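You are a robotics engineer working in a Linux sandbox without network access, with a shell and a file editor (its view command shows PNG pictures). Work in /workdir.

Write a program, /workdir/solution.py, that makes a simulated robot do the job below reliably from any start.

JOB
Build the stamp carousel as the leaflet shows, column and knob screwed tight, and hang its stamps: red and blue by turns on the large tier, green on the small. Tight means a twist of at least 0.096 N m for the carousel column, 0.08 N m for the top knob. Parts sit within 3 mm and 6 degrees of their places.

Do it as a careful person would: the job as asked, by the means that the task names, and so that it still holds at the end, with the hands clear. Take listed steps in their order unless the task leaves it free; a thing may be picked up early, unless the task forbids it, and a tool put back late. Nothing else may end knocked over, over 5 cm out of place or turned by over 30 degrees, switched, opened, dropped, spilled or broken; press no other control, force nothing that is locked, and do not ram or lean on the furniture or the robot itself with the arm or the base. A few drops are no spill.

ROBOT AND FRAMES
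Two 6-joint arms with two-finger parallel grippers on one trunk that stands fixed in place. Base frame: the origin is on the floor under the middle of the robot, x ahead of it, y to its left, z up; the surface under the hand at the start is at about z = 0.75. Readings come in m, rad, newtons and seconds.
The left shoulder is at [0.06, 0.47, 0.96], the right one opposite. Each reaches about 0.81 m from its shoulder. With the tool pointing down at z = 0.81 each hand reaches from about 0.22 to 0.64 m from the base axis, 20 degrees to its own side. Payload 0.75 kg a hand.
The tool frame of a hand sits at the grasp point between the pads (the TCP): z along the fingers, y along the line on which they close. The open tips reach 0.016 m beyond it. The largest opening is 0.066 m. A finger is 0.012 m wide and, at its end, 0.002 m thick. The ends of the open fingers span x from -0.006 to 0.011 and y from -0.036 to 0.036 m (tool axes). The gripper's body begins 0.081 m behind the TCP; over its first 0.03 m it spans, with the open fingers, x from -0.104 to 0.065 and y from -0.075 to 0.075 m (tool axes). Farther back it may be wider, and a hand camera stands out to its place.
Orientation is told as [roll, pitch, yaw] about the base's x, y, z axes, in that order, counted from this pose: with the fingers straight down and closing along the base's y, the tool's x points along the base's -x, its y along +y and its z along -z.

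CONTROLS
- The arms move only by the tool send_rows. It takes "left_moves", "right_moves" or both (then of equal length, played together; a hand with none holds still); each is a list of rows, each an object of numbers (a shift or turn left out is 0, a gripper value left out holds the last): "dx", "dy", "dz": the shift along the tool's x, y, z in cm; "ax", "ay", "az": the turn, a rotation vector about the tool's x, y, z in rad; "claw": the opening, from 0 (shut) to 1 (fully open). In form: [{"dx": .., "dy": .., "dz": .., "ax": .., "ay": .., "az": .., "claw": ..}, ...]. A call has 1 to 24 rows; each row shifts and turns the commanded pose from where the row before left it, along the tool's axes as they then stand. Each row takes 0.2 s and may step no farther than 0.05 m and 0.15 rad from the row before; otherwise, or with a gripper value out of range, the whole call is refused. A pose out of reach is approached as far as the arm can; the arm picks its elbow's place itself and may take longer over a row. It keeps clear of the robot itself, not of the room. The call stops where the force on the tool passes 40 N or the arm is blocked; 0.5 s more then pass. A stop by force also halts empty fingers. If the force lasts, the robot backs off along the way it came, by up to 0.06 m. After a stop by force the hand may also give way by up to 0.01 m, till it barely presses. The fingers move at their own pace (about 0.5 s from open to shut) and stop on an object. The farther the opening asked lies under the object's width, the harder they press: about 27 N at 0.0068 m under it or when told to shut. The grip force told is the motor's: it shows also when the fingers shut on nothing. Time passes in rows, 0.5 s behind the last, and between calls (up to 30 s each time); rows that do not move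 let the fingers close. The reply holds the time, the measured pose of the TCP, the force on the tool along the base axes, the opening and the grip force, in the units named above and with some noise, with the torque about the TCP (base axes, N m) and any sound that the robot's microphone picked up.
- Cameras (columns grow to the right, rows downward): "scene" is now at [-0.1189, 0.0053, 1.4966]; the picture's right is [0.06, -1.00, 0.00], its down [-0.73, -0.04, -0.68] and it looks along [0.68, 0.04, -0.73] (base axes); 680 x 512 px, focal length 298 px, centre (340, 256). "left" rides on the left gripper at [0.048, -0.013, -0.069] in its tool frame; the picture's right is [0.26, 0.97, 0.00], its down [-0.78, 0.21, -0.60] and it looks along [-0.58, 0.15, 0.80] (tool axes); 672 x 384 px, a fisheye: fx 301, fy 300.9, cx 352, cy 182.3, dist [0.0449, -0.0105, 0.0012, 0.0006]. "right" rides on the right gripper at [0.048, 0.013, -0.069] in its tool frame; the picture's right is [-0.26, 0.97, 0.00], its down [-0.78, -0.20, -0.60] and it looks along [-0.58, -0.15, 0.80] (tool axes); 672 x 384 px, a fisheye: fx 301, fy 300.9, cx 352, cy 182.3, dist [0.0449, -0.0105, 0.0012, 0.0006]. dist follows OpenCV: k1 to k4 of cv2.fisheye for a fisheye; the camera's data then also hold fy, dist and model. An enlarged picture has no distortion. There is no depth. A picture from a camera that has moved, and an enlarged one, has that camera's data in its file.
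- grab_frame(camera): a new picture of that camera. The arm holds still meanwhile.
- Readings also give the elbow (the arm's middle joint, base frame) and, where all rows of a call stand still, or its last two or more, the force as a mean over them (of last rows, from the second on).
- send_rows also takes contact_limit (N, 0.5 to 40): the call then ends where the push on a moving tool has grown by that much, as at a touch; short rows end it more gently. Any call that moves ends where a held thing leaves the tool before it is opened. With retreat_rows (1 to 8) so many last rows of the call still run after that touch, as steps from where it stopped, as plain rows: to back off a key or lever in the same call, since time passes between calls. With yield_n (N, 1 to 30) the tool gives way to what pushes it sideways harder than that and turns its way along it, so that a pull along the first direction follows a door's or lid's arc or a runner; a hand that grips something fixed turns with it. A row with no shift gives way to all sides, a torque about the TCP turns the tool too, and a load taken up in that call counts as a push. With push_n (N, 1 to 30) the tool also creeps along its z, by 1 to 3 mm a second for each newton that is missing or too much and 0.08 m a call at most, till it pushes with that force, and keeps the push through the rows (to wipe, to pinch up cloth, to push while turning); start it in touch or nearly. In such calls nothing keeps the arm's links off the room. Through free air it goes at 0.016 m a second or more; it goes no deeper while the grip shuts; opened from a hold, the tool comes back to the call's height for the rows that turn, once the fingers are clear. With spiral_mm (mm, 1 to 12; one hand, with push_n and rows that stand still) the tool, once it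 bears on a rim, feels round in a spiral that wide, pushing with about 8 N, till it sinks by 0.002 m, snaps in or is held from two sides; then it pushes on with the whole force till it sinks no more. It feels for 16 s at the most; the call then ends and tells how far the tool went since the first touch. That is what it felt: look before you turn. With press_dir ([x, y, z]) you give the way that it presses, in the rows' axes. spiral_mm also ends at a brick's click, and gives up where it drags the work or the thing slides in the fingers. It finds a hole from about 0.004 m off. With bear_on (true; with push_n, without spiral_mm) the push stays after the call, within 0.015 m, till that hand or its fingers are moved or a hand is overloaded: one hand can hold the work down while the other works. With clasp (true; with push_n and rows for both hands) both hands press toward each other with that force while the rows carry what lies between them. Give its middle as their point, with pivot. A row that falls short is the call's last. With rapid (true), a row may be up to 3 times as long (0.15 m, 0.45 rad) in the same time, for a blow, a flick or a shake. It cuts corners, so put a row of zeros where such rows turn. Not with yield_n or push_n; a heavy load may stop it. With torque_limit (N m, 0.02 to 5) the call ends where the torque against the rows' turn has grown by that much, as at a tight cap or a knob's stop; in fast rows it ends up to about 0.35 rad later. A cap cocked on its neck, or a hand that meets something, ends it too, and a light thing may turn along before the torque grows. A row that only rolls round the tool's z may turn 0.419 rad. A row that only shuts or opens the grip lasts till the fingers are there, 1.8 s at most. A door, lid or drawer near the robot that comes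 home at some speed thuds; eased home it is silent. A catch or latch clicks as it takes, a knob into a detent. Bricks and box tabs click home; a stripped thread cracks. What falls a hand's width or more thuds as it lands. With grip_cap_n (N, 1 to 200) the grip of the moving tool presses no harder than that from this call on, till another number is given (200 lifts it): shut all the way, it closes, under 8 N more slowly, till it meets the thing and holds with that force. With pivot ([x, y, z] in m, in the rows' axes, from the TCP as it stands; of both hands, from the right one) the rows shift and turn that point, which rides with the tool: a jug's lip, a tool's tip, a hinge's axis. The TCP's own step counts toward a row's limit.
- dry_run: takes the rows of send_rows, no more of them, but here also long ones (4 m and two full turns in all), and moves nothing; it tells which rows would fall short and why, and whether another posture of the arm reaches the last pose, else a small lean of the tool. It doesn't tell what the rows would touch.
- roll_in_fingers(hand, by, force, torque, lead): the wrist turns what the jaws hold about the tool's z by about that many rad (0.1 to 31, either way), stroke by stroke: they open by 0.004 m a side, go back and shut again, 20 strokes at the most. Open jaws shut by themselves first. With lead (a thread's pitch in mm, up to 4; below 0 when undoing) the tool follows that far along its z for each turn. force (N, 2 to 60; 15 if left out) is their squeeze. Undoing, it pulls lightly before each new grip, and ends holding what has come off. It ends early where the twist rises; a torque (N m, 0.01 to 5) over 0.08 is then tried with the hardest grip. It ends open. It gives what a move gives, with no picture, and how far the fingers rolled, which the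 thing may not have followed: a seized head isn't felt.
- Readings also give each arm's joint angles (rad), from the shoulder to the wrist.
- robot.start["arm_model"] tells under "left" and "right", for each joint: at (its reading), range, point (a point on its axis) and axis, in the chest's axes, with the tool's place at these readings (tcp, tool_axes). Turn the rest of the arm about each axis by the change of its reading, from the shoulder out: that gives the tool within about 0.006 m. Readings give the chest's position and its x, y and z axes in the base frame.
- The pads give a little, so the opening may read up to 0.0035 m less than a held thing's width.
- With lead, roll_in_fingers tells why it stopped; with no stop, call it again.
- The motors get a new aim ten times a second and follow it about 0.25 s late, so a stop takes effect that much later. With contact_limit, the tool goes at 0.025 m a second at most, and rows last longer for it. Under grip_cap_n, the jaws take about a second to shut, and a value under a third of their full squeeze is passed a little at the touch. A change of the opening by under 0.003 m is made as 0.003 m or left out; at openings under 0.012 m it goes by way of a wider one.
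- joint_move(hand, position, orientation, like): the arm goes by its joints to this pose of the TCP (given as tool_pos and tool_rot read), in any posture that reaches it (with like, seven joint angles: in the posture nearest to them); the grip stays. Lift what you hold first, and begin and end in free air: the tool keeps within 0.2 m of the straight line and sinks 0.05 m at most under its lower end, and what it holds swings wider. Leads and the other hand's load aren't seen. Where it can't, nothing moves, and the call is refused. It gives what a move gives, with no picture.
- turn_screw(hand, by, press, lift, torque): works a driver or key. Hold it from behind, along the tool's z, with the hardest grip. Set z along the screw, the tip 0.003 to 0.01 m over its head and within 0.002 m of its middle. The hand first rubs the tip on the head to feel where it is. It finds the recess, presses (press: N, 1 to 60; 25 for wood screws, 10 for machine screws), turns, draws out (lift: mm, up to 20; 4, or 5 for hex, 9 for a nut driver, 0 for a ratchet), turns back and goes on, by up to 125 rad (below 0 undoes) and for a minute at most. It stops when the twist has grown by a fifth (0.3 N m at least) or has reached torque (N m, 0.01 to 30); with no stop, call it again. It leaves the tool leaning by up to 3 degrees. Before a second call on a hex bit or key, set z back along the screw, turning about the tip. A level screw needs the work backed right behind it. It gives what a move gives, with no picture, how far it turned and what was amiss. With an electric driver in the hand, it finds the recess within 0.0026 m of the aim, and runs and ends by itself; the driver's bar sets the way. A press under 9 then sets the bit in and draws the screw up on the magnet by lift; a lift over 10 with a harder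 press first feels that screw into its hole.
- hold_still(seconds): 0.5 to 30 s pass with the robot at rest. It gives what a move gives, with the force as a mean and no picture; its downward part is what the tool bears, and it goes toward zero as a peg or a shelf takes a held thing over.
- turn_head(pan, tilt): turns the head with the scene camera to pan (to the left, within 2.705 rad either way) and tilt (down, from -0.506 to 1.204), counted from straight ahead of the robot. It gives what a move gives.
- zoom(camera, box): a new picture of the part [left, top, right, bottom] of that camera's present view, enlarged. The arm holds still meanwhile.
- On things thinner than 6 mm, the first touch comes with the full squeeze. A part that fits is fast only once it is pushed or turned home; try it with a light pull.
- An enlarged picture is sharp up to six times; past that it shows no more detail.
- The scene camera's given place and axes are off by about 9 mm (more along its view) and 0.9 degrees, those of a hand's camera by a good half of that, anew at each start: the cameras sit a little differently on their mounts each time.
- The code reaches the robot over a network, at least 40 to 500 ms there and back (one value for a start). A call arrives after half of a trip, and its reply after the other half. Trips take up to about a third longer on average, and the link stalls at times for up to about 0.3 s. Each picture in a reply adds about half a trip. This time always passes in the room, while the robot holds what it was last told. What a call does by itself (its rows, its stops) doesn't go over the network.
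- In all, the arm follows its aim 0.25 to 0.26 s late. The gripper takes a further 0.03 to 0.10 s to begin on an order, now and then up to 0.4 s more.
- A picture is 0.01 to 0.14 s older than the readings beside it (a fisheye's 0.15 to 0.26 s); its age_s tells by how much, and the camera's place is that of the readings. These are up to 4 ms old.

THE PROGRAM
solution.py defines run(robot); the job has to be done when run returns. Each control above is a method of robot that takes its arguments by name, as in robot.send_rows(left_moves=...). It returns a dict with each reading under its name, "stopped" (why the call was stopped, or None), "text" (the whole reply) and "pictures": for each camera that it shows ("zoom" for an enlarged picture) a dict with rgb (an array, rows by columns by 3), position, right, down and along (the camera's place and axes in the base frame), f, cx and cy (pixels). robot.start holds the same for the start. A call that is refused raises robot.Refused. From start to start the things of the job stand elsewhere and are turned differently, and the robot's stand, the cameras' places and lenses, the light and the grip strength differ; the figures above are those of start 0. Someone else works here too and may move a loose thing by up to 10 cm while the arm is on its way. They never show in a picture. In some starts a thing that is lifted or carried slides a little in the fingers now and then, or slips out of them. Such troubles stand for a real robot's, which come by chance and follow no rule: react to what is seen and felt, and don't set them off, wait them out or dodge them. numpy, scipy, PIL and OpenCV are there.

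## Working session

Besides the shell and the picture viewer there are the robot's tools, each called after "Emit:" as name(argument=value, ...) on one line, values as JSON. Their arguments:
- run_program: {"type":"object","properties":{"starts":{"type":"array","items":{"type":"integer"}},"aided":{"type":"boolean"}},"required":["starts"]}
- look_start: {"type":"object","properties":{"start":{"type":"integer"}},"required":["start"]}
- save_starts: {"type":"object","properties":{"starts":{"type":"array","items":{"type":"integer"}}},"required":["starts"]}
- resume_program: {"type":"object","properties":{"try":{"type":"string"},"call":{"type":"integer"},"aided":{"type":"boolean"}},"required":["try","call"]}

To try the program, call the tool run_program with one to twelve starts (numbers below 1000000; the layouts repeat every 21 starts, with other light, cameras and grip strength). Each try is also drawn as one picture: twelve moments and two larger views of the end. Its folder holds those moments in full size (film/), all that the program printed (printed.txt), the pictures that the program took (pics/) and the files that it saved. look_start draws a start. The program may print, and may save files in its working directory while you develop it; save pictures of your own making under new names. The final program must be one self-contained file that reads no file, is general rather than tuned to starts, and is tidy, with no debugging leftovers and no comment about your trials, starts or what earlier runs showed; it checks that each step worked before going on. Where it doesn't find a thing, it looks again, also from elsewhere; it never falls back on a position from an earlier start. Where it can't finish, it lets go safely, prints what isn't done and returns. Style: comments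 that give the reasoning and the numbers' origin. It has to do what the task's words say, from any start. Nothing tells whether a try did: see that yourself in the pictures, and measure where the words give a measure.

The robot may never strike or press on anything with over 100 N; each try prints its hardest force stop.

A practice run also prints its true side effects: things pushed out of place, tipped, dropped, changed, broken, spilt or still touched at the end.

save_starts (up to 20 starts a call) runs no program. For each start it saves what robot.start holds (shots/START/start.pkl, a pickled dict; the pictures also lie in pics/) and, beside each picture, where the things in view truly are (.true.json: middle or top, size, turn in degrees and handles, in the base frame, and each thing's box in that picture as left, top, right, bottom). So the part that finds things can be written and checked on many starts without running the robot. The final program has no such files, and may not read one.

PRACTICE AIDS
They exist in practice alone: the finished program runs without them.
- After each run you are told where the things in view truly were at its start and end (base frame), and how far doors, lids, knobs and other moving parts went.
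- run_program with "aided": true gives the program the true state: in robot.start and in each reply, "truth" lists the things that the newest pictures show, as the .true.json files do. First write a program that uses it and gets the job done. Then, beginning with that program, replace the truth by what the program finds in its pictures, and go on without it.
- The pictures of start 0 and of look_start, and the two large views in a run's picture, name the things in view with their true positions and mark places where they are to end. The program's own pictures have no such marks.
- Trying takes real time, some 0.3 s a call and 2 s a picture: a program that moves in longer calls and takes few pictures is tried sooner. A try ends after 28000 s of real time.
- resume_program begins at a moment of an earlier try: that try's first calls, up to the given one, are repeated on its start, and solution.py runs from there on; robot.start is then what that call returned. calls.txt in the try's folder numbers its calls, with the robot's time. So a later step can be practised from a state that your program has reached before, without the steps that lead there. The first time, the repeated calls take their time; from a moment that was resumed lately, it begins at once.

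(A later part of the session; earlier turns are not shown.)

```bash
cd /workdir && cat src/p9b_stamps.py && cat src/p9c_job.py
```

```text
# --------------------------------------------------------------------------------------
# The stamps. One hangs by its head in a fork; the tiers spin, which brings each fork to hand.
# --------------------------------------------------------------------------------------
RED, BLUE, GREEN = (KINDS[colour + " stamp"] for colour in ("red", "blue", "green"))
FORK_RADIUS = {LARGE_TIER: 70 * MM, SMALL_TIER: 44 * MM}
HANG = -43.5 * MM       # a hung stamp's foot over its tier's: the plate, less foot and neck
# The way into a fork, outward and upward from the seat: from 18 mm before its tips, over the
# lips on them, to the slot's end, and down to just over the plate.
WAY_IN = np.array([(35, 0, 8), (-1, 0, 8), (-1, 0, 1)]) * MM


def fork_at(tier, angle):
    """The pose of a stamp in a fork at this angle on the tier; its x points outward."""
    return tier.pose @ pose(turn(angle * EZ)) @ pose(t=(FORK_RADIUS[tier.kind.shape], 0, HANG))


class Hanger(Builder):
    def tier_for(self, kind):
        """The tier that takes a kind of stamp; until it is on the stand, an imagined one."""
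        level = 4 if kind is GREEN else 2
        if level < len(self.stack):
            return self.stack[level]
        return Part(STACK[level].kind, self.on_axis(STACK[level].seat)[0])

    def free_forks(self, kind):
        """The forks that may take a kind of stamp: red and blue go by turns."""
        tier = self.tier_for(kind)
        return [k for k in range(round(2 * np.pi / tier.kind.shape.period))
                if all(k != j and (kind is GREEN or ((k - j) % 2 == 0) == (stamp.kind is kind))
                       for j, stamp in tier.stamps.items())]

    def green_offset(self):
        """The least turn of the small tier that brings the greens in line with the reds, as the
        leaflet's view from above has them."""
        red = next(part for part in self.fitted if part.kind is RED)
        return wrap(bearing(red.pose[:3, 0]) - bearing(self.tier_for(GREEN).pose[:3, 0]), np.pi / 2)

    # ---- turning the tiers

    @staticmethod
    def move_tier(tier, T):
        tier.pose = T
        for k, stamp in tier.stamps.items():
            stamp.pose = fork_at(tier, k * tier.kind.shape.period)

    def sight_tier(self, tier, view, doubt):
        """Refits how a tier is turned, to within that many rad. Tells the shift between where this
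        camera sees it and where it is taken to be."""
        inward = inv(tier.pose)
        laden = Shape(tier.kind.shape, *[Placed(STAMP, inward @ stamp.pose)
                                         for stamp in tier.stamps.values()])
        fit = locate(laden, tier.pose, self.screened(view, tier, *tier.stamps.values()),
                     spread([1.5 * MM * EX, 1.5 * MM * EY, 0.55 * MM * EZ], [doubt / 2.5 * EZ]),
                     tier.pose[:3, 3])
        show(tier.kind.name, view, laden, fit)  # dev
        note("resting", name=tier.kind.name, was=tier.pose, now=fit.pose, score=fit.score, seen=fit.seen)  # dev
        if fit.seen < 0.15:                     # hidden by the arm
            return np.zeros(3)
        if fit.score < SEEN:
            raise Trouble(f"the {tier.kind.name} isn't to be seen")
        self.move_tier(tier, pose(fit.pose[:3, :3], tier.pose[:3, 3]))
        return (fit.pose - tier.pose)[:3, 3]

    def portrait(self):
        """The carousel from the scene camera, but for what the busy arm hides."""
        view = self.scene(apply(self.stand, box_points((-0.095, -0.095, 0), (0.095, 0.095, 0.16), 1)))
        if self.busy:
            view.fingers = self.busy.body()
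        return view

    def sight_tiers(self, view):
        for tier in self.stack:
            if tier.kind.shape in FORK_RADIUS:
                self.sight_tier(tier, view, tier.kind.shape.period / 2)

    def pushes(self, arm, tier, angle):
        """Runs of tool poses that turn a tier by an angle: the shut fingers dip between two forks,
        outside the stamps' heads, and push one of them along."""
        period = tier.kind.shape.period
        radius = FORK_RADIUS[tier.kind.shape] + 10 * MM
        touch = 17 * MM / radius                # half a fork and half the fingers
        facing = bearing(self.stand[:3, 3] - apply(self.base, arm.chain.shoulder))
        runs = []
        for fork in bearing(tier.pose[:3, 0]) + np.arange(0, 2 * np.pi - 0.1, period):
            first = fork - np.sign(angle) * min(period / 2, touch + 0.2)
            last = fork - np.sign(angle) * touch + angle
            back = last - np.sign(angle) * 0.08
            angles = np.r_[first, np.linspace(first, last, 7), back, back]
            places = tier.pose[:3, 3] + np.c_[radius * np.cos(angles), radius * np.sin(angles),
                                              np.r_[0.03, [-0.003] * 8, 0.03]]
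            for lean in (0.35, 0.6, 0.8):
                for follows in (1, 0.5):
                    yaws = facing + follows * np.unwrap(wrap(angles + np.pi - facing))
                    runs.append([pose(tool_axes(yaw, lean), place) @ pose(t=-PAD)
                                 for place, yaw in zip(places, yaws)])
        return np.array(runs)

    def turn_tier(self, tier, angle):
        """Turns a tier by this angle, or by as much of it as one push does. The small tier rides
        on the large one, so the hand keeps out of all the room that it sweeps."""
        obstacles = self.obstacles(tier, *tier.stamps.values())
        if tier.kind.shape is LARGE_TIER:
            obstacles = Rods.join([obstacles, Rods(CAROUSEL.rows[1:]).at(self.stand)])
        for share in (1, 0.7, 0.45, 0.25):
            by = share * np.clip(angle, -2.4, 2.4)
            for arm in sorted(self.arms, key=lambda arm: arm is not self.busy):
                runs = self.pushes(arm, tier, by)
                cost, k = self.best_run(arm, runs, 0, obstacles)
                if cost < 2:
                    self.use(arm)
                    run = runs[k]
                    self.travel(arm, run[0], self.obstacles(), gap=0)
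                    arc = [blend(a, b, share) for a, b in zip(run[1:7], run[2:8]) for share in (0, 0.5)]
                    arm.follow((arm.line(arm.tool, run[1]), SLOW),
                               (arm.model.angles(np.array([*arc, run[7]])), SLOW / 2),
                               (arm.line(run[7], run[8]), SLOW), (arm.line(run[8], run[9]), SLOW))
                    for upper in self.stack[self.stack.index(tier):]:
                        self.move_tier(upper, upper.pose @ pose(turn(by * EZ)))
                    note("say", text=f"pushed {tier.kind.name} by {by:.2f} of {angle:.2f} with {arm.name} cost {cost:.2f}")  # dev
                    return self.sight_tiers(self.portrait())
        raise Trouble(f"neither hand can turn the {tier.kind.name}")

    def line_up_greens(self):
        """Turns the small tier till the greens are in line with the reds to 0.035 rad, which is what
        a picture tells. A push may fall short by 0.09 rad, so the next adds what the last lacked."""
        extra = 0
        for _ in range(4):
            asked = self.green_offset()
            if abs(asked) < 0.035:
                return
            self.turn_tier(self.tier_for(GREEN), asked + extra)
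            left = self.green_offset()
            extra = np.clip(extra + left, -0.09, 0.09) if left * asked > 0 else 0

    # ---- hanging

    def facing(self, arm, tier):
        """The angle on a tier that points at an arm's shoulder."""
        return bearing(apply(inv(tier.pose) @ self.base, arm.chain.shoulder))

    def entry(self, arm, hold, tier, angle):
        """The cost of hanging a stamp in a fork at this angle, and the tool's poses on the way."""
        fork = fork_at(tier, angle)
        runs = shifted(fork, WAY_IN @ fork[:3, :3].T) @ SPINS[:, None] @ inv(hold)
        cost, k = self.best_run(arm, runs, RED.width + LOOSE_GRIP,
                                self.obstacles(tier, *tier.stamps.values(), *self.loose))
        return cost, runs[k]

    def way_in(self, kind, arm, hold):
        if kind.shape is not STAMP:
            return super().way_in(kind, arm, hold)
        tier = self.tier_for(kind)
        return self.entry(arm, hold, tier, self.facing(arm, tier))

    def fetch_fork(self, kind, arm, hold):
        """Turns a stamp's tier till a fork for it is handy; tells the fork and the way into it."""
        tier = self.tier_for(kind)
        period = tier.kind.shape.period
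        for _ in range(6):
            facing = self.facing(arm, tier)
            fork = min(self.free_forks(kind), key=lambda k: abs(wrap(k * period - facing)))
            aside = wrap(facing - fork * period)
            cost, run = self.entry(arm, hold, tier, fork * period)
            note("say", text=f"fork {fork} aside {aside:.2f} cost {cost:.2f}")  # dev
            if abs(aside) < 1.1 and cost < self.way_in(kind, arm, hold)[0] + 0.6:
                return fork, run
            self.turn_tier(tier, aside)
        raise Trouble(f"the {tier.kind.name} doesn't turn")

    def fit_hung(self, stamp, view, shift):
        """Fits a stamp that should be in its fork, or farther out in the slot."""
        x, y = stamp.pose[:3, :2].T
        fit = locate(STAMP, shifted(stamp.pose, shift), self.screened(view, stamp),
                     spread([4 * MM * x, 0.5 * MM * y, 0.4 * MM * EZ], [0.02 * x, 0.02 * y]),
                     apply(stamp.pose, -HANG * EZ))
        show("hung", view, STAMP, fit)  # dev
        note("resting", name=stamp.kind.name, was=shifted(stamp.pose, shift), now=fit.pose, score=fit.score, seen=fit.seen)  # dev
        return fit

    def hang(self, kind):
        plan = self.prepare(kind)
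        arm, stamp, tier = plan.arm, plan.part, self.tier_for(kind)
        fork, run = self.fetch_fork(kind, arm, plan.grip.hold)
        angle = fork * tier.kind.shape.period
        foot = apply(run[0] @ plan.grip.hold, 0.01 * EZ)
        for other in self.loose:
            if other is not stamp and other.solid.distance(foot) < 0.022 and self.relocate(other, shun=foot):
                return
        self.pick(plan)
        self.carry(arm, stamp, run[0])
        view = self.close_up(arm)
        self.find_held(arm, stamp, view)
        shift = self.sight_tier(tier, view, 0.2)
        seat, hold = shifted(fork_at(tier, angle), shift), stamp.hold
        way = [nearest_spin(stamp.pose, T) @ inv(hold) for T in shifted(seat, WAY_IN @ seat[:3, :3].T)]
        arm.move(way[0])
        arm.settle(way[0])
        for _ in range(3):
            arm.move(way[1], pace=SLOW / 2)
            if norm(arm.miss(way[1])) > 1.2 * MM:
                arm.move(way[1])
            arm.move(way[2])
            note("say", text=f"in fork, miss {(arm.miss(way[2]) * 1e3).round(1)}")  # dev
            arm.grip(kind.width + LOOSE_GRIP)
            self.loose = [part for part in self.loose if part is not stamp]
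            tier.stamps[fork], stamp.pose, stamp.hold = stamp, fork_at(tier, angle), None
            arm.move(arm.tool @ pose(t=-0.035 * EZ))
            view = self.close_up(arm)
            shift = self.sight_tier(tier, view, 0.2)
            fit = self.fit_hung(stamp, view, shift)
            if fit.score < SEEN:
                del tier.stamps[fork]
                self.lose(stamp, "doesn't hang in its fork")
            # It has to be within 3 mm of its seat, and the picture tells that to about 1 mm.
            out = (apply(fit.pose, -HANG * EZ) - apply(stamp.pose, -HANG * EZ) - shift) @ seat[:3, 0]
            note("say", text=f"out {out * 1e3:.1f}")  # dev
            if out < 2 * MM:
                return
            arm.move(shifted(way[2], (out + MM) * seat[:3, 0] - MM * EZ))
            arm.grip(0)
            way = shifted(np.array(way), -MM * seat[:3, 0])
        raise Trouble(f"the {kind.name} doesn't go home in its fork")


# --------------------------------------------------------------------------------------
# The job as a whole: taking stock of what is where, and going on from there after a mishap.
# --------------------------------------------------------------------------------------
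MISHAPS = 8             # so many in a row with no step done, and the job is given up
LAST_TURN = 0.065       # rad that the greens may be out of line: 6 degrees, less a picture's error
# Nine marks in each searched square, 1 cm over the ground, to tell what a camera has in sight.
MARKS = CELLS[:, None] + grid((SHIFT_X, 0.02, 1), (SHIFT_Y, 0.02, 1))[:, :3]
MARKS = MARKS.reshape(-1, 3) + (ground(MARKS).reshape(-1, 1) + 0.01) * EZ


def score(part):
    return part.score


class Job(Hanger):
    def lacking(self, kind):
        return kind.count - sum(part.kind is kind for part in self.loose + self.fitted)

    def missing(self):
        return [kind for kind in KINDS.values() if self.lacking(kind) > 0]

    def accept(self, part):
        """Takes a find for a loose part, if one is lacking and no other stands there."""
        if self.lacking(part.kind) > 0 and self.obstacles().distance(part.middle + 6 * MM * EZ) > 4 * MM:
            note("say", text=f"found {part.kind.name} {(part.middle * 1e3).round()} {part.score:.2f} {'' if part.upright else 'lying'}")  # dev
            self.loose.append(part)
        return part in self.loose

    def belief(self, kind, fit):
        """The evidence for a find, less for each time that a closer look found nothing there, and
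        less by the table's front edge and its back, where screws and clutter pass for parts."""
        middle = apply(fit.pose, kind.middle)
        misled = sum(other is kind and norm(spot - middle) < 0.012 for other, spot in self.mirages)
        return evidence(fit) - 0.08 * misled - 0.14 * (not -0.165 < middle[0] < 0.185)

    def survey(self, views, cells):
        """Searches these squares for the parts that are lacking, and tells the doubtful finds.
        Distinct kinds come first and are masked, so that plain ones aren't seen in them."""
        def mask(solid):
            for view in views:
                view.cover(solid.corners(16), 2)

        for view in views:
            view.screens = Rods([])
            view.discount(BOARD, np.eye(4))
        for solid in [BASE.solid.at(self.stand)] + [part.solid for part in self.loose + self.fitted]:
            mask(solid)
        doubts = []
        for rests in (slice(1), slice(1, None)):
            for kind in self.missing():
                for rank, fit in enumerate(search(kind, kind.rests[rests], views, cells, 14)):
                    if self.lacking(kind) <= 0 or evidence(fit) < 0.4:
                        break
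                    if rank < 3 and kind.shape is KNOB:
                        fit = best_rest(kind, fit, views)
                    part = Part(kind, fit.pose, self.belief(kind, fit))
                    if part.score > (0.55 if kind.hue else SURE) and self.accept(part):
                        mask(part.solid)
                    else:
                        doubts.append(part)
        return doubts

    def lookouts(self):
        """Poses for a look with a hand camera: the arm, the pose, and how well it sees each mark,
        from 1 within 0.18 m to 0 at 0.38 m, where a bush is only 8 pixels high."""
        places = [np.array([x, y, z]) for x in (-0.18, -0.1, -0.02, 0.06) for y in np.arange(-5, 6) * 0.09
                  for z in (0.12, 0.2)]
        obstacles, found = self.obstacles(), []
        for arm in self.arms:
            shoulder = apply(self.base, arm.chain.shoulder)
            q = arm.model.angles(np.array([pose(tool_axes(bearing(place - shoulder) + yaw, lean), place)
                                           for place in places for yaw in (-1.1, 0, 1.1)
                                           for lean in (-0.4, 0.1)]))
            q = q[arm.model.ease(q) > 0.15]
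            view = View(arm.lens, arm.model.mount())
            view.fingers = Fingers(np.eye(4), OPEN)
            for T in arm.model.tool(q[self.clearance(arm, q, OPEN, obstacles) > 0.03]):
                local = apply(inv(T), MARKS)
                sight = np.clip((0.38 - norm(local - view.eye)) / 0.2, 0, 1)
                sight[sight > 0] *= view.sees(local[sight > 0])
                sight[sight > 0] *= ~obstacles.hides(MARKS[sight > 0], apply(T, view.eye), 4 * MM)
                found.append((arm, T, sight))
        return found

    def look_around(self, views, doubts):
        """Searches with the hand cameras: first at the best doubtful finds, round where a part was
        lost and in what the scene camera's views don't show, then everywhere. If that finds nothing
        sure, the best doubtful finds are tried."""
        worth = 0.15 + ~np.any([view.sees(MARKS) for view in views], axis=0)
        worth += 2 * (norm((MARKS - self.lost_at)[:, :2]) < 0.1)
        for kind in self.missing():
            for part in sorted((part for part in doubts if part.kind is kind), key=score)[-3:]:
                worth[norm(MARKS - part.middle).argmin()] += 300 * max(part.score - 0.45, 0)
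        lookouts = self.lookouts()
        for _ in range(min(12, len(lookouts))):
            gains = [sight @ worth * (1 if arm is self.busy else 0.8) for arm, _, sight in lookouts]
            arm, T, sight = lookouts.pop(np.argmax(gains))
            self.use(arm)
            self.travel(arm, T, self.obstacles(), gap=OPEN, margin=0.03)
            note("say", text=f"lookout {arm.name} {(T[:3, 3] * 1e3).round()} for {[k.name for k in self.missing()]}")  # dev
            doubts += self.survey([self.close_up(arm)], CELLS[sight.reshape(len(CELLS), -1).any(1)])
            worth *= 1 - 0.85 * sight
            if not self.missing():
                return
        for part in sorted(doubts, key=score, reverse=True):
            if part.score > 0.5:
                self.accept(part)

    def review_forks(self, view):
        """Goes by what the picture shows in the forks, where it is plain."""
        for kind in (RED, BLUE, GREEN):
            tier = self.tier_for(kind)
            shift = self.sight_tier(tier, view, 0.1)
            for k in [k for k, stamp in tier.stamps.items() if stamp.kind is kind] + self.free_forks(kind):
                stamp = tier.stamps.get(k) or Part(kind, fork_at(tier, k * tier.kind.shape.period))
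                if k in tier.stamps or self.lacking(kind):
                    fit = self.fit_hung(stamp, view, shift)
                    coloured = kind.colours(view, fit.pose)
                    if coloured and fit.score > SEEN + 0.05:
                        tier.stamps[k] = stamp
                    elif not coloured and fit.score < SEEN and fit.seen > 0.6:
                        tier.stamps.pop(k, None)

    def review(self):
        """Looks the carousel over. A part that slipped from the fingers may well be in its place."""
        view = self.portrait()
        fit = self.fit_stand(view, 0.04)
        if fit.score > SEEN and norm((fit.pose - self.stand)[:2, 3]) > 4 * MM:
            self.move_stand(fit.pose)
        self.sight_tiers(view)
        if len(self.stack) == len(STACK):
            return self.review_forks(view)
        step = STACK[len(self.stack)]
        if self.lacking(step.kind):
            part = Part(step.kind, self.on_axis(step.seat)[0])
            part.pose[2, 3] += (step.tip - ENTRY - step.seat) / 2 * part.slack
            if self.sight_seat(part, view):
                self.stack.append(part)

    def take_stock(self):
        """With both arms parked: finds out anew where everything is."""
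        views = self.overview(0.004)
        self.follow_board(views)
        for part in list(self.loose):
            view = self.screened(clearest(views, part.middle), part)
            fit = align(part.kind.shape, part.pose, [view],
                        spread([4 * MM * EX, 4 * MM * EY], [0.15 * EZ]), 3 * MM)
            if fit.seen > 0.5 and (fit.score < SEEN or not part.kind.colours(view, fit.pose)):
                note("say", text=f"gone {part.kind.name} {(part.middle * 1e3).round()} {fit.score:.2f}")  # dev
                self.loose.remove(part)
        doubts = self.survey(views, CELLS)
        self.review()
        try:
            self.unseen = max([-1] + [kind.shape.height for kind in self.missing()])
            for arm in self.arms[::-1]:
                if not arm.calibrated:
                    self.use(arm)
                    self.calibrate(arm)
            if self.missing():
                self.look_around(views, doubts)
        finally:
            self.unseen = -1

    def clear_hands(self):
        """Puts down what a hand may still hold, and parks it."""
        arm = self.busy
        for part in [part for part in self.loose if part.hold is not None]:
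            part.pose, self.lost_at = arm.tool @ part.hold, arm.tool[:3, 3]
            try:
                if arm.gap < 3 * MM:
                    raise Trouble(f"the {part.kind.name} has slipped out")
                self.set_down(arm, part, sum(self.free_spots(part), []))
            except Trouble:
                self.loose.remove(part)
        if arm:
            if arm.reply[arm.name + "_grip_force"] > 5 and arm.gap > 3 * MM:
                arm.grip(min(arm.gap + LOOSE_GRIP, OPEN))
            self.withdraw(arm)
            self.park(arm)
            self.busy = None

    def start_afresh(self):
        self.clear_hands()
        for arm in self.arms[::-1]:
            arm.anchor(self.parking(arm))
        if not any(arm.calibrated for arm in self.arms):
            self.find_board()
        self.take_stock()

    def undone(self):
        """What the leaflet still asks for, in its order."""
        steps = [f"tighten the {part.kind.name}" for part in self.stack if part.slack]
        steps += [f"fit the {step.kind.name}" for step in STACK[len(self.stack):]]
        for kind in (RED, BLUE, GREEN):
            steps += [f"hang a {kind.name}"] * (kind.count - sum(p.kind is kind for p in self.fitted))
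        if not steps and abs(self.green_offset()) > LAST_TURN:
            steps.append("turn the greens in line with the reds")
        return steps

    def step(self):
        if len(self.stack) < len(STACK) or self.stack[-1].slack:
            return self.build()
        for kind in (RED, BLUE, GREEN):
            if sum(part.kind is kind for part in self.fitted) < kind.count:
                return self.hang(kind)
        self.line_up_greens()

    def work(self):
        """Goes through the leaflet. After a mishap, and once more at the end, it takes stock."""
        mishaps, fewest, in_doubt = 0, np.inf, True
        in_doubt = not STATE  # dev
        while mishaps < MISHAPS:
            try:
                if in_doubt:
                    self.start_afresh()
                    checkpoint(self, f"stock{COUNT['call']}")  # dev
                    if not self.undone():
                        return
                self.step()
                checkpoint(self, f"step{len(self.fitted)}" + "s" * (bool(self.stack) and self.stack[-1].slack))  # dev
                if len(self.fitted) >= STOP: return  # dev
                in_doubt = not self.undone()
                if len(self.undone()) < fewest:
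                    mishaps, fewest, self.tried, self.mirages = 0, len(self.undone()), [], []
                mishaps += len(self.undone()) <= 1 and not in_doubt
            except Exception as why:            # whatever it was, the hands have to be got clear
                note("say", text="TROUBLE " + repr(why) + str([x.split(', in ')[1] for x in traceback.format_exc().split('\n') if ', in ' in x][1:]))  # dev
                if not isinstance(why, Trouble): note("crash", text=traceback.format_exc())  # dev
                print(f"Mishap: {why}.")
                mishaps, in_doubt = mishaps + 1, not isinstance(why, Rethink)
        with suppress(Exception):
            self.clear_hands()


def run(robot):
    job = Job(robot)
    if STATE: job = restore(robot, STATE, Job)  # dev
    job.work()
    undone = job.undone()
    print("Not done: " + "; ".join(undone) + "." if undone else "The carousel is built and hung.")
```

```bash
cd /workdir && cat dev/r.py && python3 dev/r.py 020_start8 870 935
```

```text
"""r.py RUN [first last]: summary of a run's log + montage of shown fits in /tmp/a.png"""
exec(open('/workdir/dev/lib.py').read())
L=load(sys.argv[1]); c0=int(sys.argv[2]) if len(sys.argv)>2 else 0; c1=int(sys.argv[3]) if len(sys.argv)>3 else 10**6
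np.set_printoptions(precision=1,suppress=True,linewidth=220)
idx=[]
for l in L['log']:
    if not c0<=l['call']<=c1: continue
    if l['tag']=='sink' and l['radius']<.002 and l['miss'][2]>-.003 and 'V' not in os.environ: continue
    t=l['tag']; h=f"c{l['call']} t{l['t']:.0f}"
    if t=='fit' and l['what'] not in('board','fingers'): idx.append(l['n'])
    if t in('resting','held'):
        k=KINDS[l['name'].replace(' SLID','')]; g=k.grip*EZ
        print(h,t,l['name'],f"{l['score']:.2f} {l['seen']:.2f}",'grip',apply(l['now'],g)*1e3,'d',(apply(l['now'],g)-apply(l['was'],g))*1e3,'rot',np.degrees(twist_between(l['was'],l['now'])[3:]))
    elif t=='stack': print(h,t,f"{l['score']:.2f} {l['seen']:.2f}",l['now'][:3,3]*1e3)
    elif t=='gripped': print(h,t,l['name'],f"gap {l['gap']*1e3:.1f}",'miss',l['miss']*1e3)
    elif t=='where': print(h,l['what'],l['p'],'tilt',np.degrees(l['axis'][:2]),'f',np.array(l['f']),'tq',l['tq'],f"gap {l['gap']*1e3:.1f}",l['stopped'] or '',' | '.join(x for x in l['text'].split('\n') if not x.startswith(('t:','left_','right_','chest','head pan','left joints','right joints'))))
    elif t=='sink': print(h,f"sink {l['drop']*1e3:.0f} r{l['radius']*1e3:.1f}",l['miss']*1e3)
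    elif t=='plan': print(h,'plan',l['name'],l['arm'],f"{l['cost']:.1f}",'' if l['hold'] is None else f"lean {np.degrees(np.arctan2(-l['hold'][0,2],-l['hold'][2,2])):.0f}")
    elif t=='state': print(h,'STATE',l['label'])
    elif t=='crash': print(h,l['text'][-90:].strip())
    elif t=='say': print(h,l['text'])
idx=idx[-24:]
if idx: shown(L,idx,cols=min(4,len(idx)) if len(idx)<=12 else 6,scale=1 if len(idx)<=12 else 0.75)
c871 t1924 resting green stamp 0.81 1.00 grip [ -32.1 -143.7   55.3] d [ 0.7  0.4 -0.2] rot [0. 0. 0.]
c873 t1928 gripped green stamp gap 20.5 miss [-1.2  0.1 -1.3]
c875 t1930 held green stamp 0.84 0.91 grip [ 2.1 -0.3 12.2] d [-1.  -0.3  0.4] rot [-0.2  0.6  0.1]
c877 t1934 held green stamp 0.83 0.91 grip [ 2.1 -0.3 11.9] d [-0.   0.1 -0.3] rot [ 0.1  0.2 -0. ]
c877 t1934 resting small tier 0.68 0.48 grip [  0.5   0.5 150.1] d [-0.3 -0.6  0.1] rot [ 0.  -0.   0.2]
c883 t1946 in fork, miss [-0.  -0.9 -2.6]
c886 t1950 resting small tier 0.59 0.77 grip [  1.2   0.9 150.1] d [ 0.4 -0.2  0.1] rot [-0.   0.  -0.4]
c886 t1950 resting green stamp 0.84 1.00 grip [-41.9  -7.  151.2] d [0.2 0.  0.1] rot [ 0.1  0.4 -0. ]
c886 t1950 out -0.1
c886 t1950 STATE step17
c886 t1950 plan green stamp right 1.1 lean 30
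c886 t1950 fork 1 aside 2.35 cost inf
c892 t1979 pushed small tier by 2.35 of 2.35 with right cost 0.69
c893 t1979 resting large tier 0.58 0.89 grip [-0.3  1.6 82.1] d [-1.1  0.5  0.1] rot [ 0.  -0.   1.9]
c893 t1979 resting small tier 0.66 0.91 grip [  0.9   1.5 150. ] d [ 0.   0.3 -0. ] rot [-0.   0.  -1.5]
c893 t1979 fork 1 aside 0.03 cost 0.49
c896 t1987 resting green stamp 0.85 0.67 grip [  63.4 -339.1   55.6] d [0.2 0.3 0.1] rot [0. 0. 0.]
c898 t1992 gripped green stamp gap 20.6 miss [-0.1 -0.4  0.5]
c900 t1993 held green stamp 0.83 0.91 grip [ 0.1 -0.3 10.8] d [-0.9 -0.3  0.1] rot [ 1.  -0.  -0.6]
c903 t2006 held green stamp 0.87 0.91 grip [-0.  -0.3 10.5] d [-0.1  0.  -0.3] rot [-0.1  0.5  0.1]
c903 t2006 resting small tier 0.69 0.40 grip [ -0.2   0.1 149.9] d [-1.  -1.  -0.1] rot [ 0.  -0.   5.3]
c907 t2015 in fork, miss [-3.5  1.5 -5.6]
c910 t2019 resting small tier 0.54 0.77 grip [  0.6   3.9 149.8] d [-0.2  2.8 -0.2] rot [ 0.  -0.   5.8]
c910 t2019 resting green stamp 0.31 1.00 grip [-17.7 -32.3 150.8] d [ 0.7  3.5 -0. ] rot [-0.8 -2.3 -0. ]
c910 t2019 TROUBLE Trouble("the green stamp doesn't hang in its fork")['step', 'hang', 'lose']
c917 t2029 board 0.85 at [ 0.1 -0.1 -0.2]
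c918 t2029 stack 0.78 0.50 [-0.   1.5 -0.2]
c918 t2029 resting large tier 0.55 0.89 grip [-0.2  1.7 82.1] d [-1.   0.6  0.1] rot [ 0.  -0.   0.3]
c918 t2029 resting small tier 0.63 0.92 grip [  0.4   1.8 149.9] d [-0.4  0.7 -0.1] rot [-0.   0.  -0.7]
c918 t2029 resting large tier 0.56 0.89 grip [-0.2  1.6 82.1] d [-1.   0.5  0.1] rot [-0.   0.  -0.1]
c918 t2029 resting red stamp 0.94 1.00 grip [-70.3 -10.3  82.1] d [-1.  -0.7  0.1] rot [ 0.   0.2 -0. ]
c918 t2029 resting red stamp 0.76 0.84 grip [ 11.4 -70.1  82. ] d [ 0.4 -2.6 -0.1] rot [ 0.3  0.9 -0. ]
c918 t2029 resting red stamp 0.92 0.97 grip [-12.2  72.8  81.8] d [-0.7  2.1 -0.3] rot [-0.1  0.4 -0. ]
c918 t2029 resting red stamp 0.36 0.23 grip [70.1 13.1 82. ] d [ 1.2  0.3 -0. ] rot [ 0.5 -2.  -0. ]
c918 t2029 resting large tier 0.55 0.89 grip [-0.1  1.6 81.9] d [-0.9  0.5 -0.1] rot [ 0.  -0.   0.1]
c918 t2029 resting blue stamp 0.64 0.89 grip [ 56.6 -39.2  81.8] d [-0.1 -0.  -0. ] rot [ 0.1  0.6 -0. ]
c918 t2029 resting blue stamp 0.83 0.78 grip [41.2 57.6 82.2] d [ 0.4 -0.8  0.3] rot [ 0.  -0.2  0. ]
c918 t2029 resting blue stamp 0.94 1.00 grip [-57.7  43.9  82.1] d [-0.8  1.4  0.2] rot [ 0.1  0.1 -0. ]
c918 t2029 resting blue stamp 0.93 1.00 grip [-42.1 -56.6  81.8] d [-1.2 -1.4 -0.1] rot [ 0.   0.5 -0. ]
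c918 t2029 resting small tier 0.63 0.92 grip [  0.4   1.8 149.9] d [-0.4  0.7 -0.1] rot [ 0. -0.  0.]
c918 t2029 resting green stamp 0.90 1.00 grip [ 21.1  44.2 150.8] d [ 1.3  2.9 -0.1] rot [0.1 0.  0. ]
c918 t2029 resting green stamp 0.81 0.62 grip [ 39.9 -16.8 151.1] d [0.  0.8 0.2] rot [0.3 0.1 0. ]
c918 t2029 resting green stamp 0.37 1.00 grip [-48.8  25.6 150.9] d [-9.7  4.3 -0. ] rot [ 1.3 -2.9 -0. ]
c918 t2029 resting green stamp 0.39 1.00 grip [-18.9 -37.3 150.9] d [ 0.2  0.3 -0. ] rot [ 0.1  0.6 -0. ]
c919 t2048 lookout right [ -20. -180.  120.] for ['green stamp']
c921 t2054 lookout right [-100. -180.  120.] for ['green stamp']
c925 t2067 lookout left [-20. 180. 120.] for ['green stamp']
c927 t2074 lookout left [-100.  -90.  120.] for ['green stamp']
c929 t2084 lookout left [ 60. 270. 120.] for ['green stamp']
c932 t2094 lookout right [ -20. -360.  120.] for ['green stamp']
c934 t2098 lookout right [  60. -180.  120.] for ['green stamp']
```

```bash
cd /workdir && cat src/p8_handling.py
```

```text
# --------------------------------------------------------------------------------------
# Handling. A part is held across its axis; the tool's lean against that axis is chosen so that
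# it suits both where the part is and where it is going.
# --------------------------------------------------------------------------------------
PAD = np.array([1.5, 0, 11]) * MM       # between the pads, 5 mm behind the fingertips
SPIN = np.pi / 12
SPINS = pose(turn(np.arange(24)[:, None] * EZ * SPIN))
LEANS = np.radians([0, 10, 20, 30, 36, 42, 50, 60, 72, 90, 120, 135, 150, 180,
                    -10, -20, -35, -50, -60, -90, -120, -135, -150])
WIDE, LOOSE_GRIP = 14 * MM, 10 * MM     # what the fingers open by, to take a part and to leave it
AWKWARD = 9.0           # the cost of a plan beyond which the part is rather put elsewhere first
NOWHERE = np.full(3, np.inf)
Plan = namedtuple("Plan", "cost part arm grip")
NO_PLAN = Plan(np.inf, None, None, None)


class Grip(namedtuple("Grip", "lean height width")):
    @property
    def hold(self):
        """The pose in the tool frame of a part that is gripped so."""
        return pose(tool_axes(0, self.lean).T, PAD) @ pose(t=-self.height * EZ)


def grips_for(kind):
    """The ways to grip a kind of part on its way to its place, the best first."""
    return [Grip(lean, kind.grip, kind.width) for lean in sorted(LEANS, key=lambda a: abs(a - kind.lean))]


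def any_grips(kind):
    """These, and those that only serve to move it: a stamp that lies awkwardly has its neck free."""
    necks = [Grip(lean, 33 * MM, 8.4 * MM) for lean in (np.pi / 2, -np.pi / 2)]
    return grips_for(kind) + necks * (kind.shape is STAMP)


def lifted(T, *heights):
    return shifted(T, np.array(heights)[:, None] * EZ)


def nearest_spin(T, goal):
    """The pose with goal's origin and axis that takes the least turning from T."""
    return pose(turn(swing(T[:3, 2], goal[:3, 2])) @ T[:3, :3], goal[:3, 3])


def anyhow(arm, grip):
    """The further cost of a grip, where the part only has to be taken."""
    return 0


def cheapest(plans):
    return min([NO_PLAN, *plans], key=lambda plan: plan.cost)


class Hands(Bench):
    def __init__(self, robot):
        super().__init__(robot)
        self.busy = None                        # the arm that is out; the other one is parked
        self.tried = []                         # the plans begun since the last success
        self.lost_at = NOWHERE                  # where a part that is missing was last
        self.mirages = []                       # the kinds and places of finds that proved wrong

    def use(self, arm):
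        if self.busy not in (None, arm):
            self.park(self.busy)
        self.busy = arm

    # ---- planning

    @staticmethod
    def strain(arm, runs):
        """For runs of tool poses, a cost that grows toward the ends of the arm's reach, with the
        turning of its wrist and where the fingers don't close level."""
        q = arm.model.angles(runs)
        ease = arm.model.ease(q).min(-1)
        cost = (0.1 / (np.abs(ease) + 0.03) + 0.1 * (q[:, 0, 3] ** 2 + 0.5 * q[:, 0, 5] ** 2)
                + 8 * runs[:, 0, 2, 1] ** 2)
        smooth = np.abs(np.diff(q, axis=1)).max((1, 2), initial=0) < 1
        return np.where((ease > 0.03) & smooth, cost, np.inf)

    def best_run(self, arm, runs, gap, obstacles):
        """The cost and the index of the best of some runs of tool poses."""
        strains = self.strain(arm, runs)
        best = np.inf, 0
        for k in np.argsort(strains):
            if strains[k] + 0.25 >= best[0]:
                break
            room = self.clearance(arm, arm.model.angles(runs[k]), gap, obstacles).min()
            if room > 2 * MM:
                best = min(best, (strains[k] + 4 * MM / min(room, 0.015), k))
        return best

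    def approach(self, arm, part, grip, *but):
        """The cost of gripping a resting part so, and the tool's poses from the grip up to where the
        fingertips are over the part. They keep 2 mm over the ground if 4 mm higher will do."""
        kind, poses = part.kind, part.pose @ SPINS
        if kind.twin_ends and not part.upright:
            poses = np.vstack([poses, poses @ pose(turn(np.pi * EX), 2 * kind.middle)])
        tools = poses @ inv(grip.hold)
        tools = tools[np.abs(tools[:, 2, 1]) < 0.75]
        up = unit(EZ - tools[:, 2:3, 1] * tools[:, :3, 1])
        tips = apply(tools, finger_corners(grip.width + WIDE)[:, 0].reshape(-1, 3))[..., 2].min(1)
        rise = np.clip((ground(part.middle) + 2 * MM - tips) / up[:, 2], 0, 4 * MM)
        over = (part.solid.corners()[..., 2].max() + 0.014 - tips) / up[:, 2]
        runs = shifted(tools[:, None], np.linspace(rise, over, 3, axis=1)[..., None] * up[:, None])
        cost, k = self.best_run(arm, runs, grip.width + WIDE, self.obstacles(part, *but))
        return cost, runs[k]

    def way_in(self, kind, arm, hold):
        """The cost of bringing a part to its place in this hold, and the tool's poses for it."""
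        raise NotImplementedError

    def suits(self, kind):
        """What each arm and grip costs at the place of a kind's next part."""
        usable = grips_for(kind)
        return lru_cache(None)(
            lambda arm, grip: self.way_in(kind, arm, grip.hold)[0] if grip in usable else np.inf)

    def plan(self, part, suits, *but):
        """The best arm and grip for a part. One that has just gone wrong costs more."""
        kind, best = part.kind, NO_PLAN
        for grip in any_grips(kind):
            for arm in self.arms:
                cost = 2 * (grip.lean - kind.lean) ** 2 + 0.5 * self.tried.count((kind, arm, grip))
                cost += suits(arm, grip) if cost < best.cost else np.inf
                cost += self.approach(arm, part, grip, *but)[0] if cost < best.cost else np.inf
                best = cheapest([best, Plan(cost, part, arm, grip)])
        return best

    def free_spots(self, part, shun=NOWHERE):
        """For each way to rest, the part imagined at places on the board that have room for it and
        are 15 cm from a point to shun. Unless it stands, it is turned eight ways at the roomiest four."""
        spots = np.array([(x, y, 0) for x in range(-95, 111, 20) for y in range(-310, 311, 20)]) * MM
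        spots = spots[norm(spots - shun) > 0.15]
        obstacles = Rods.join([self.obstacles(part), CAROUSEL.at(self.stand)])
        room = np.min([self.room(spots + z * EZ, obstacles) for z in (0.005, 0.04, 0.07)], axis=0)
        room -= part.kind.shape.radius + 0.012
        near, roomy = (spots[peaks(np.minimum(room, most) * (1 - norm(spots - part.middle)), spots, 0.06, n)]
                       for most, n in ((0.04, 18), (0.1, 4)))
        return [[Spot(part.kind, pose(t=spot)) for spot in near]] + [
            [Spot(part.kind, pose(t=spot) @ spin @ rest) for spot in roomy for spin in SPINS[::3]]
            for rest in part.kind.rests[1:]]

    def relocate(self, part, limit=np.inf, shun=NOWHERE):
        """Sets a part down where the way on from there costs least, and less than the limit; standing,
        if it can be stood up. Tells whether there was such a place."""
        kind, suits = part.kind, self.suits(part.kind)
        taking = lru_cache(None)(lambda arm, grip: self.approach(arm, part, grip)[0])
        if all(taking(arm, grip) == np.inf for grip in any_grips(kind) for arm in self.arms):
            return False
        for spots in self.free_spots(part, shun)[:1 if part.upright else None]:
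            plans = [self.plan(there, taking, part) for there in spots]
            plans = [plan for plan in plans if plan.cost < np.inf]
            # With no direct way on from any, the first will do: it may be turned over there.
            costs = [min(self.plan(plan.part, suits, part).cost + 0.1 * plan.cost, 99) for plan in plans]
            if min(costs, default=np.inf) < limit:
                plan = plans[np.argmin(costs)]
                there = plan.part  # dev
                note("say", text=f"relocating {kind.name} to {(there.middle * 1e3).round()} tilt {there.pose[2, 2]:.1f} with {plan.arm.name} lean {plan.grip.lean:.2f} at {plan.grip.height * 1e3:.0f} cost {plan.cost:.1f} later {min(costs):.1f}")  # dev
                self.pick(plan._replace(part=part))
                self.set_down(plan.arm, part, [plan.part, *spots])
                return True
        return False

    def in_the_way(self, part):
        """The fewest of its nearest neighbours without which a part could be gripped; the one that
        settles it comes first."""
        near = sorted((other for other in self.loose if other is not part),
                      key=lambda other: other.solid.distance(part.middle))[:5]
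        if self.plan(part, anyhow, *near).cost == np.inf:
            return []
        return next(near[:n][::-1] for n in range(6) if self.plan(part, anyhow, *near[:n]).cost < np.inf)

    def free(self, part):
        """Moves one of the neighbours that are in a part's way, and tells whether it did."""
        return any(self.relocate(other, shun=part.middle) for other in self.in_the_way(part))

    def prepare(self, kind):
        """A plan for taking the handiest part of a kind to its place. If there is no good one, such
        a part is first put elsewhere, or else one that is in its way, or else it is pushed."""
        for _ in range(6):
            parts, suits = [part for part in self.loose if part.kind is kind], self.suits(kind)
            if not parts:
                raise Trouble(f"no {kind.name} is to be found")
            plan = cheapest(self.plan(part, suits) for part in parts)
            note("plan", name=kind.name, cost=plan.cost, arm=plan.arm and plan.arm.name, hold=plan.grip and plan.grip.hold)  # dev
            if plan.cost < AWKWARD or not any(self.relocate(part, plan.cost - 2) for part in parts):
                if plan.cost < np.inf:
                    return plan
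                if not any(self.free(part) for part in parts):
                    for part in parts:
                        self.nudge(part)
                    self.lose(parts[0], "can't be got at")
        raise Trouble(f"neither hand gets at the {kind.name}")

    def make_room(self):
        """Moves the small parts that the tiers would put out of easy reach."""
        for part in [part for part in self.loose if part.kind.shape.radius < 0.02]:
            suits = self.suits(part.kind) if part.upright else anyhow
            others = self.in_the_way(part)
            later = self.plan(Spot(part.kind, part.pose), suits, part, *others).cost
            if later > self.plan(part, suits, *others).cost + 1.5:
                for _ in others:
                    self.free(part)
                self.relocate(part, min(later - 1, AWKWARD) if part.upright else np.inf)

    # ---- pushing a part that has rolled where the open fingers don't get round it

    def openness(self, part, shifts):
        """How freely a part would lie after each of these shifts, made in turn; or -1 from where
        it meets something or leaves its ground."""
        obstacles, floor = self.obstacles(part), ground(part.middle)
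        points = apply(part.pose, part.kind.shape.corners[::5]) + shifts[:, None]
        room = self.room(points, obstacles).min(1)
        fits = (room > min(room[0], 0) - MM) & (ground(points) == floor).all(1)
        if floor < 0:
            room = np.minimum(room, box_distance(points, BOARD_BOX).min(1))
        beyond = norm((points - self.stand[:3, 3])[..., :2]).min(1)
        return np.where(np.minimum.accumulate(fits), np.minimum(room, 0.025) + np.minimum(beyond, 0.13), -1)

    @staticmethod
    def behind(part, side):
        """Tool poses with the shut fingertips 3 mm from a part on this side of it, from 4 mm over
        the ground to the height of a lying stamp's axis."""
        axes = np.array([tool_axes(bearing(side) + yaw, lean) for yaw in np.arange(12) * np.pi / 6
                         for lean in (0, 0.45, 0.8, -0.45)])
        tips = apply(pose(axes), finger_corners(0)[:, 0].reshape(-1, 3))
        floor = ground(part.middle)
        tools = np.vstack([pose(axes, np.r_[part.middle[:2], height]
                                - np.c_[tips.mean(1)[:, :2], tips[..., 2].min(1)])
                           for height in (floor + 4 * MM, min(part.middle[2], floor + 12 * MM))])
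        own = np.vstack([HAND, finger_points(0)])
        for _ in range(50):
            tools = shifted(tools, np.outer(part.solid.distance(apply(tools, own)).min(1) < 3 * MM, 2 * MM * side))
        return tools

    def nudge(self, part):
        """Pushes a part toward the open, if it can be done; it then has to be looked for anew. A push
        that isn't square may slide off, and one from a side just tried is tried last."""
        pushes, lengths = [], np.arange(25) * 5 * MM
        for k in range(16):
            side = heading(bearing(part.pose[:3, 2]) + k * np.pi / 8)
            for slant in (0, 0.5, -0.5):
                way = -turn(slant * EZ) @ side
                gains = self.openness(part, lengths[:, None] * way)
                pushes += [((gains[n] - gains[0] - 0.1 * lengths[n]) / (1 + 2 * abs(slant))
                            / 4 ** self.tried.count((part.kind, k)), k, side, way, lengths[n])
                           for n in (5, 10, 16, 24)]
        obstacles, starts = self.obstacles(part), {}
        for worth, k, side, way, length in sorted(pushes, key=lambda push: -push[0]):
            for arm in self.arms * int(worth > 0):
                if (arm, k) not in starts:
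                    tools = self.behind(part, side)
                    tools = tools[self.strain(arm, tools[:, None]) < np.inf]
                    starts[arm, k] = tools[self.clearance(arm, arm.model.angles(tools), 0, obstacles) > 2 * MM]
                runs = shifted(starts[arm, k][:, None], np.outer([0, *np.linspace(0, 1, 6), 0.9], (length + 3 * MM) * way))
                runs[:, [0, -1]] = runs[:, [0, -1]] @ pose(t=-0.035 * EZ)
                cost, best = self.best_run(arm, runs, 0, obstacles)
                if cost < np.inf:
                    note("say", text=f"nudging {part.kind.name} {(way * length * 1e3).round()} {arm.name} side {k} slant {np.arccos(-way @ side):.1f} tool z {runs[best, 0, :3, 2].round(1)} worth {worth * 1e3:.0f}")  # dev
                    self.use(arm)
                    self.tried.append((part.kind, k))
                    self.travel(arm, runs[best, 0], self.obstacles(), gap=0)
                    arm.move(runs[best, 1])
                    arm.move(runs[best, -2], runs[best, -1], pace=SLOW / 2)
                    part.pushed = way * length  # dev
                    self.lose(part, "had to be pushed out")

    # ---- looking from close by

    def screened(self, view, *but):
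        """The view, with the known parts but these as things that hide others."""
        parts = [part for part in self.loose + self.fitted if part not in but]
        view.screens = Rods.join([part.kind.shape.core.at(part.pose) for part in parts])
        return view

    @staticmethod
    def close_up(arm):
        view = arm.look()
        view.fingers = Fingers(arm.tool, arm.gap)
        return view

    def lose(self, part, why):
        """Strikes a part off, so that it is looked for anew."""
        for parts in (self.loose, self.stack):
            if part in parts:
                parts.remove(part)
        self.lost_at = part.middle
        self.mirages.append((part.kind, part.middle))
        raise Trouble(f"the {part.kind.name} {why}")

    def find_resting(self, part, view):
        """Refits a part that is about where it was."""
        shape = part.kind.shape
        turns = [0.1 * EZ] if shape.period or not part.upright else []
        fit = locate(shape, part.pose, self.screened(view, part),
                     spread([4 * MM * EX, 4 * MM * EY, 0.3 * MM * EZ], turns), part.middle)
        show("resting " + part.kind.name, view, shape, fit)  # dev
        note("resting", name=part.kind.name, was=part.pose, now=fit.pose, score=fit.score, seen=fit.seen)  # dev
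        best = fit if evidence(fit) > SURE else best_rest(part.kind, fit, [view])
        if evidence(best) > max(evidence(fit) + 0.08, 0.6):
            show("otherwise " + part.kind.name, view, shape, best)  # dev
            part.pose = best.pose
            raise Rethink(f"the {part.kind.name} rests otherwise than thought")
        if fit.score < SEEN or fit.seen < 0.2 or not part.kind.colours(view, fit.pose):
            self.lose(part, "isn't where it was")
        part.pose = fit.pose

    def find_held(self, arm, part, view, fresh=False):
        """Measures how a part sits in the fingers. One picture hardly tells its distance, so the
        fit leans on what is likely: freshly gripped, it is at the height where it stood; later it
        can only have slid down or swung about the pads. A free fit has to do clearly better."""
        kind, tool = part.kind, arm.tool
        T, pad, y = tool @ part.grasp, apply(tool, PAD), tool[:3, 1]
        axis, across = T[:3, 2], np.cross(y, T[:3, 2])
        self.screened(view, part)

        def fit(start, aside, along, tilt, swinging):
            turns = [tilt * across, swinging * y] + [0.05 * axis] * (kind.shape.period > 0)
            return locate(kind.shape, start, view,
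                          spread([aside * MM * across, 0.5 * MM * y, along * MM * axis], turns), pad)

        likely = fit(T, 1, 0.4, 0.01, 0.03) if fresh else fit(T, 0.2, 2, 0.004, 0.03)
        slides = np.arange(0, max(kind.shape.height - apply(inv(T), pad)[2], 0) + 4 * MM, 12 * MM)
        starts = [shifted(T, -slide * axis) for slide in slides]
        if likely.score < 0.65:                 # it may have swung down, even till it hangs plumb
            plumb = swing(axis, unit(EZ - y[2] * y))
            starts += [moved(T, np.r_[0, 0, 0, share * plumb], pad)
                       for share in np.linspace(0, 1, int(norm(plumb) / 0.25) + 1)[1:]]
        free = max((fit(start, 1.5, 3, 0.03, 0.08) for start in starts), key=gain)
        best = free if merit(free) > merit(likely) + 0.08 and gain(free) > gain(likely) else likely
        show("held " + kind.name, view, kind.shape, best)  # dev
        note("held", name=kind.name + " SLID" * (best is free), was=part.hold, now=inv(tool) @ best.pose, score=best.score, seen=best.seen, other=free.score)  # dev
        if best.score < SEEN or arm.gap < 3 * MM:
            raise Trouble(f"the {kind.name} isn't to be seen in the fingers")
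        part.hold, part.pose = inv(tool) @ best.pose, best.pose
        if fresh or best is free:
            part.grasp = part.hold
        if norm(swing(axis, best.pose[:3, 2])) > 0.3:
            raise Trouble(f"the {kind.name} has swung in the fingers")

    # ---- picking and carrying

    def pick(self, plan):
        _, part, arm, grip = plan
        self.use(arm)
        self.tried.append((part.kind, arm, grip))
        run = self.approach(arm, part, grip)[1]
        self.travel(arm, run[-1], self.obstacles(), gap=grip.width + WIDE)
        before = part.pose
        self.find_resting(part, self.close_up(arm))
        if part.upright:
            run = shifted(run, part.pose[:3, 3] - before[:3, 3])
        else:
            run = part.pose @ inv(before) @ run
            if (run[0] @ grip.hold)[:3, 2] @ part.pose[:3, 2] < 0:
                part.pose = part.pose @ pose(turn(np.pi * EX), 2 * part.kind.middle)
        arm.move(run[-1], run[0])
        arm.settle(run[0])
        self.clasp(arm, part, grip.width)
        part.grip, part.hold = grip, inv(arm.tool) @ part.pose
        part.hold[1, 3] -= apply(part.hold, grip.height * EZ)[1]
        part.grasp = part.hold
        note("gripped", name=part.kind.name, gap=arm.gap, miss=arm.miss(run[0]), hold=part.hold)  # dev
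        # Column and sleeve stand on pegs. If one slides in the fingers, it may still be on its peg.
        floor = ground(part.middle)
        for fresh in (True, False, False):
            arm.move(shifted(arm.tool, 0.02 * EZ))
            self.find_held(arm, part, self.close_up(arm), fresh)
            if part.solid.corners()[..., 2].min() > floor + PEGS.length.max() + MM:
                break

    def clasp(self, arm, part, width):
        """Shuts the fingers on a part where it is that wide. The pads give by up to 3.5 mm."""
        arm.grip(0)
        if not -5 * MM < arm.gap - width < 3 * MM:
            note("say", text=f"missed with gap {arm.gap * 1e3:.1f}")  # dev
            arm.grip(width + WIDE)
            self.lose(part, "wasn't between the fingers")

    def carry(self, arm, part, tool):
        self.travel(arm, tool, self.obstacles(part), load=part.kind.shape.solid.at(part.hold))
        part.pose = arm.tool @ part.hold

    @staticmethod
    def let_go(arm, part):
        arm.grip(part.grip.width + LOOSE_GRIP)
        part.pose, part.hold = arm.tool @ part.hold, None

    def set_down(self, arm, part, spots):
        """Puts a held part at the first of these spots that its hold allows."""
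        grip = part.grip._replace(lean=np.arctan2(-part.hold[0, 2], -part.hold[2, 2]))
        for there in spots:
            cost, run = self.approach(arm, there, grip, part)
            if cost < np.inf:
                break
        else:
            raise Trouble(f"the {part.kind.name} can't be put down")
        axes = nearest_spin(run[0] @ part.hold, run[0] @ grip.hold)[:3, :3]
        goal = pose(axes, there.middle - axes @ part.kind.middle)
        self.carry(arm, part, shifted(goal, 0.025 * EZ) @ inv(part.hold))
        self.find_held(arm, part, self.close_up(arm))
        goal = nearest_spin(part.pose, goal)
        arm.move(goal @ inv(part.hold))
        self.let_go(arm, part)
        part.pose = goal
        self.withdraw(arm)
```

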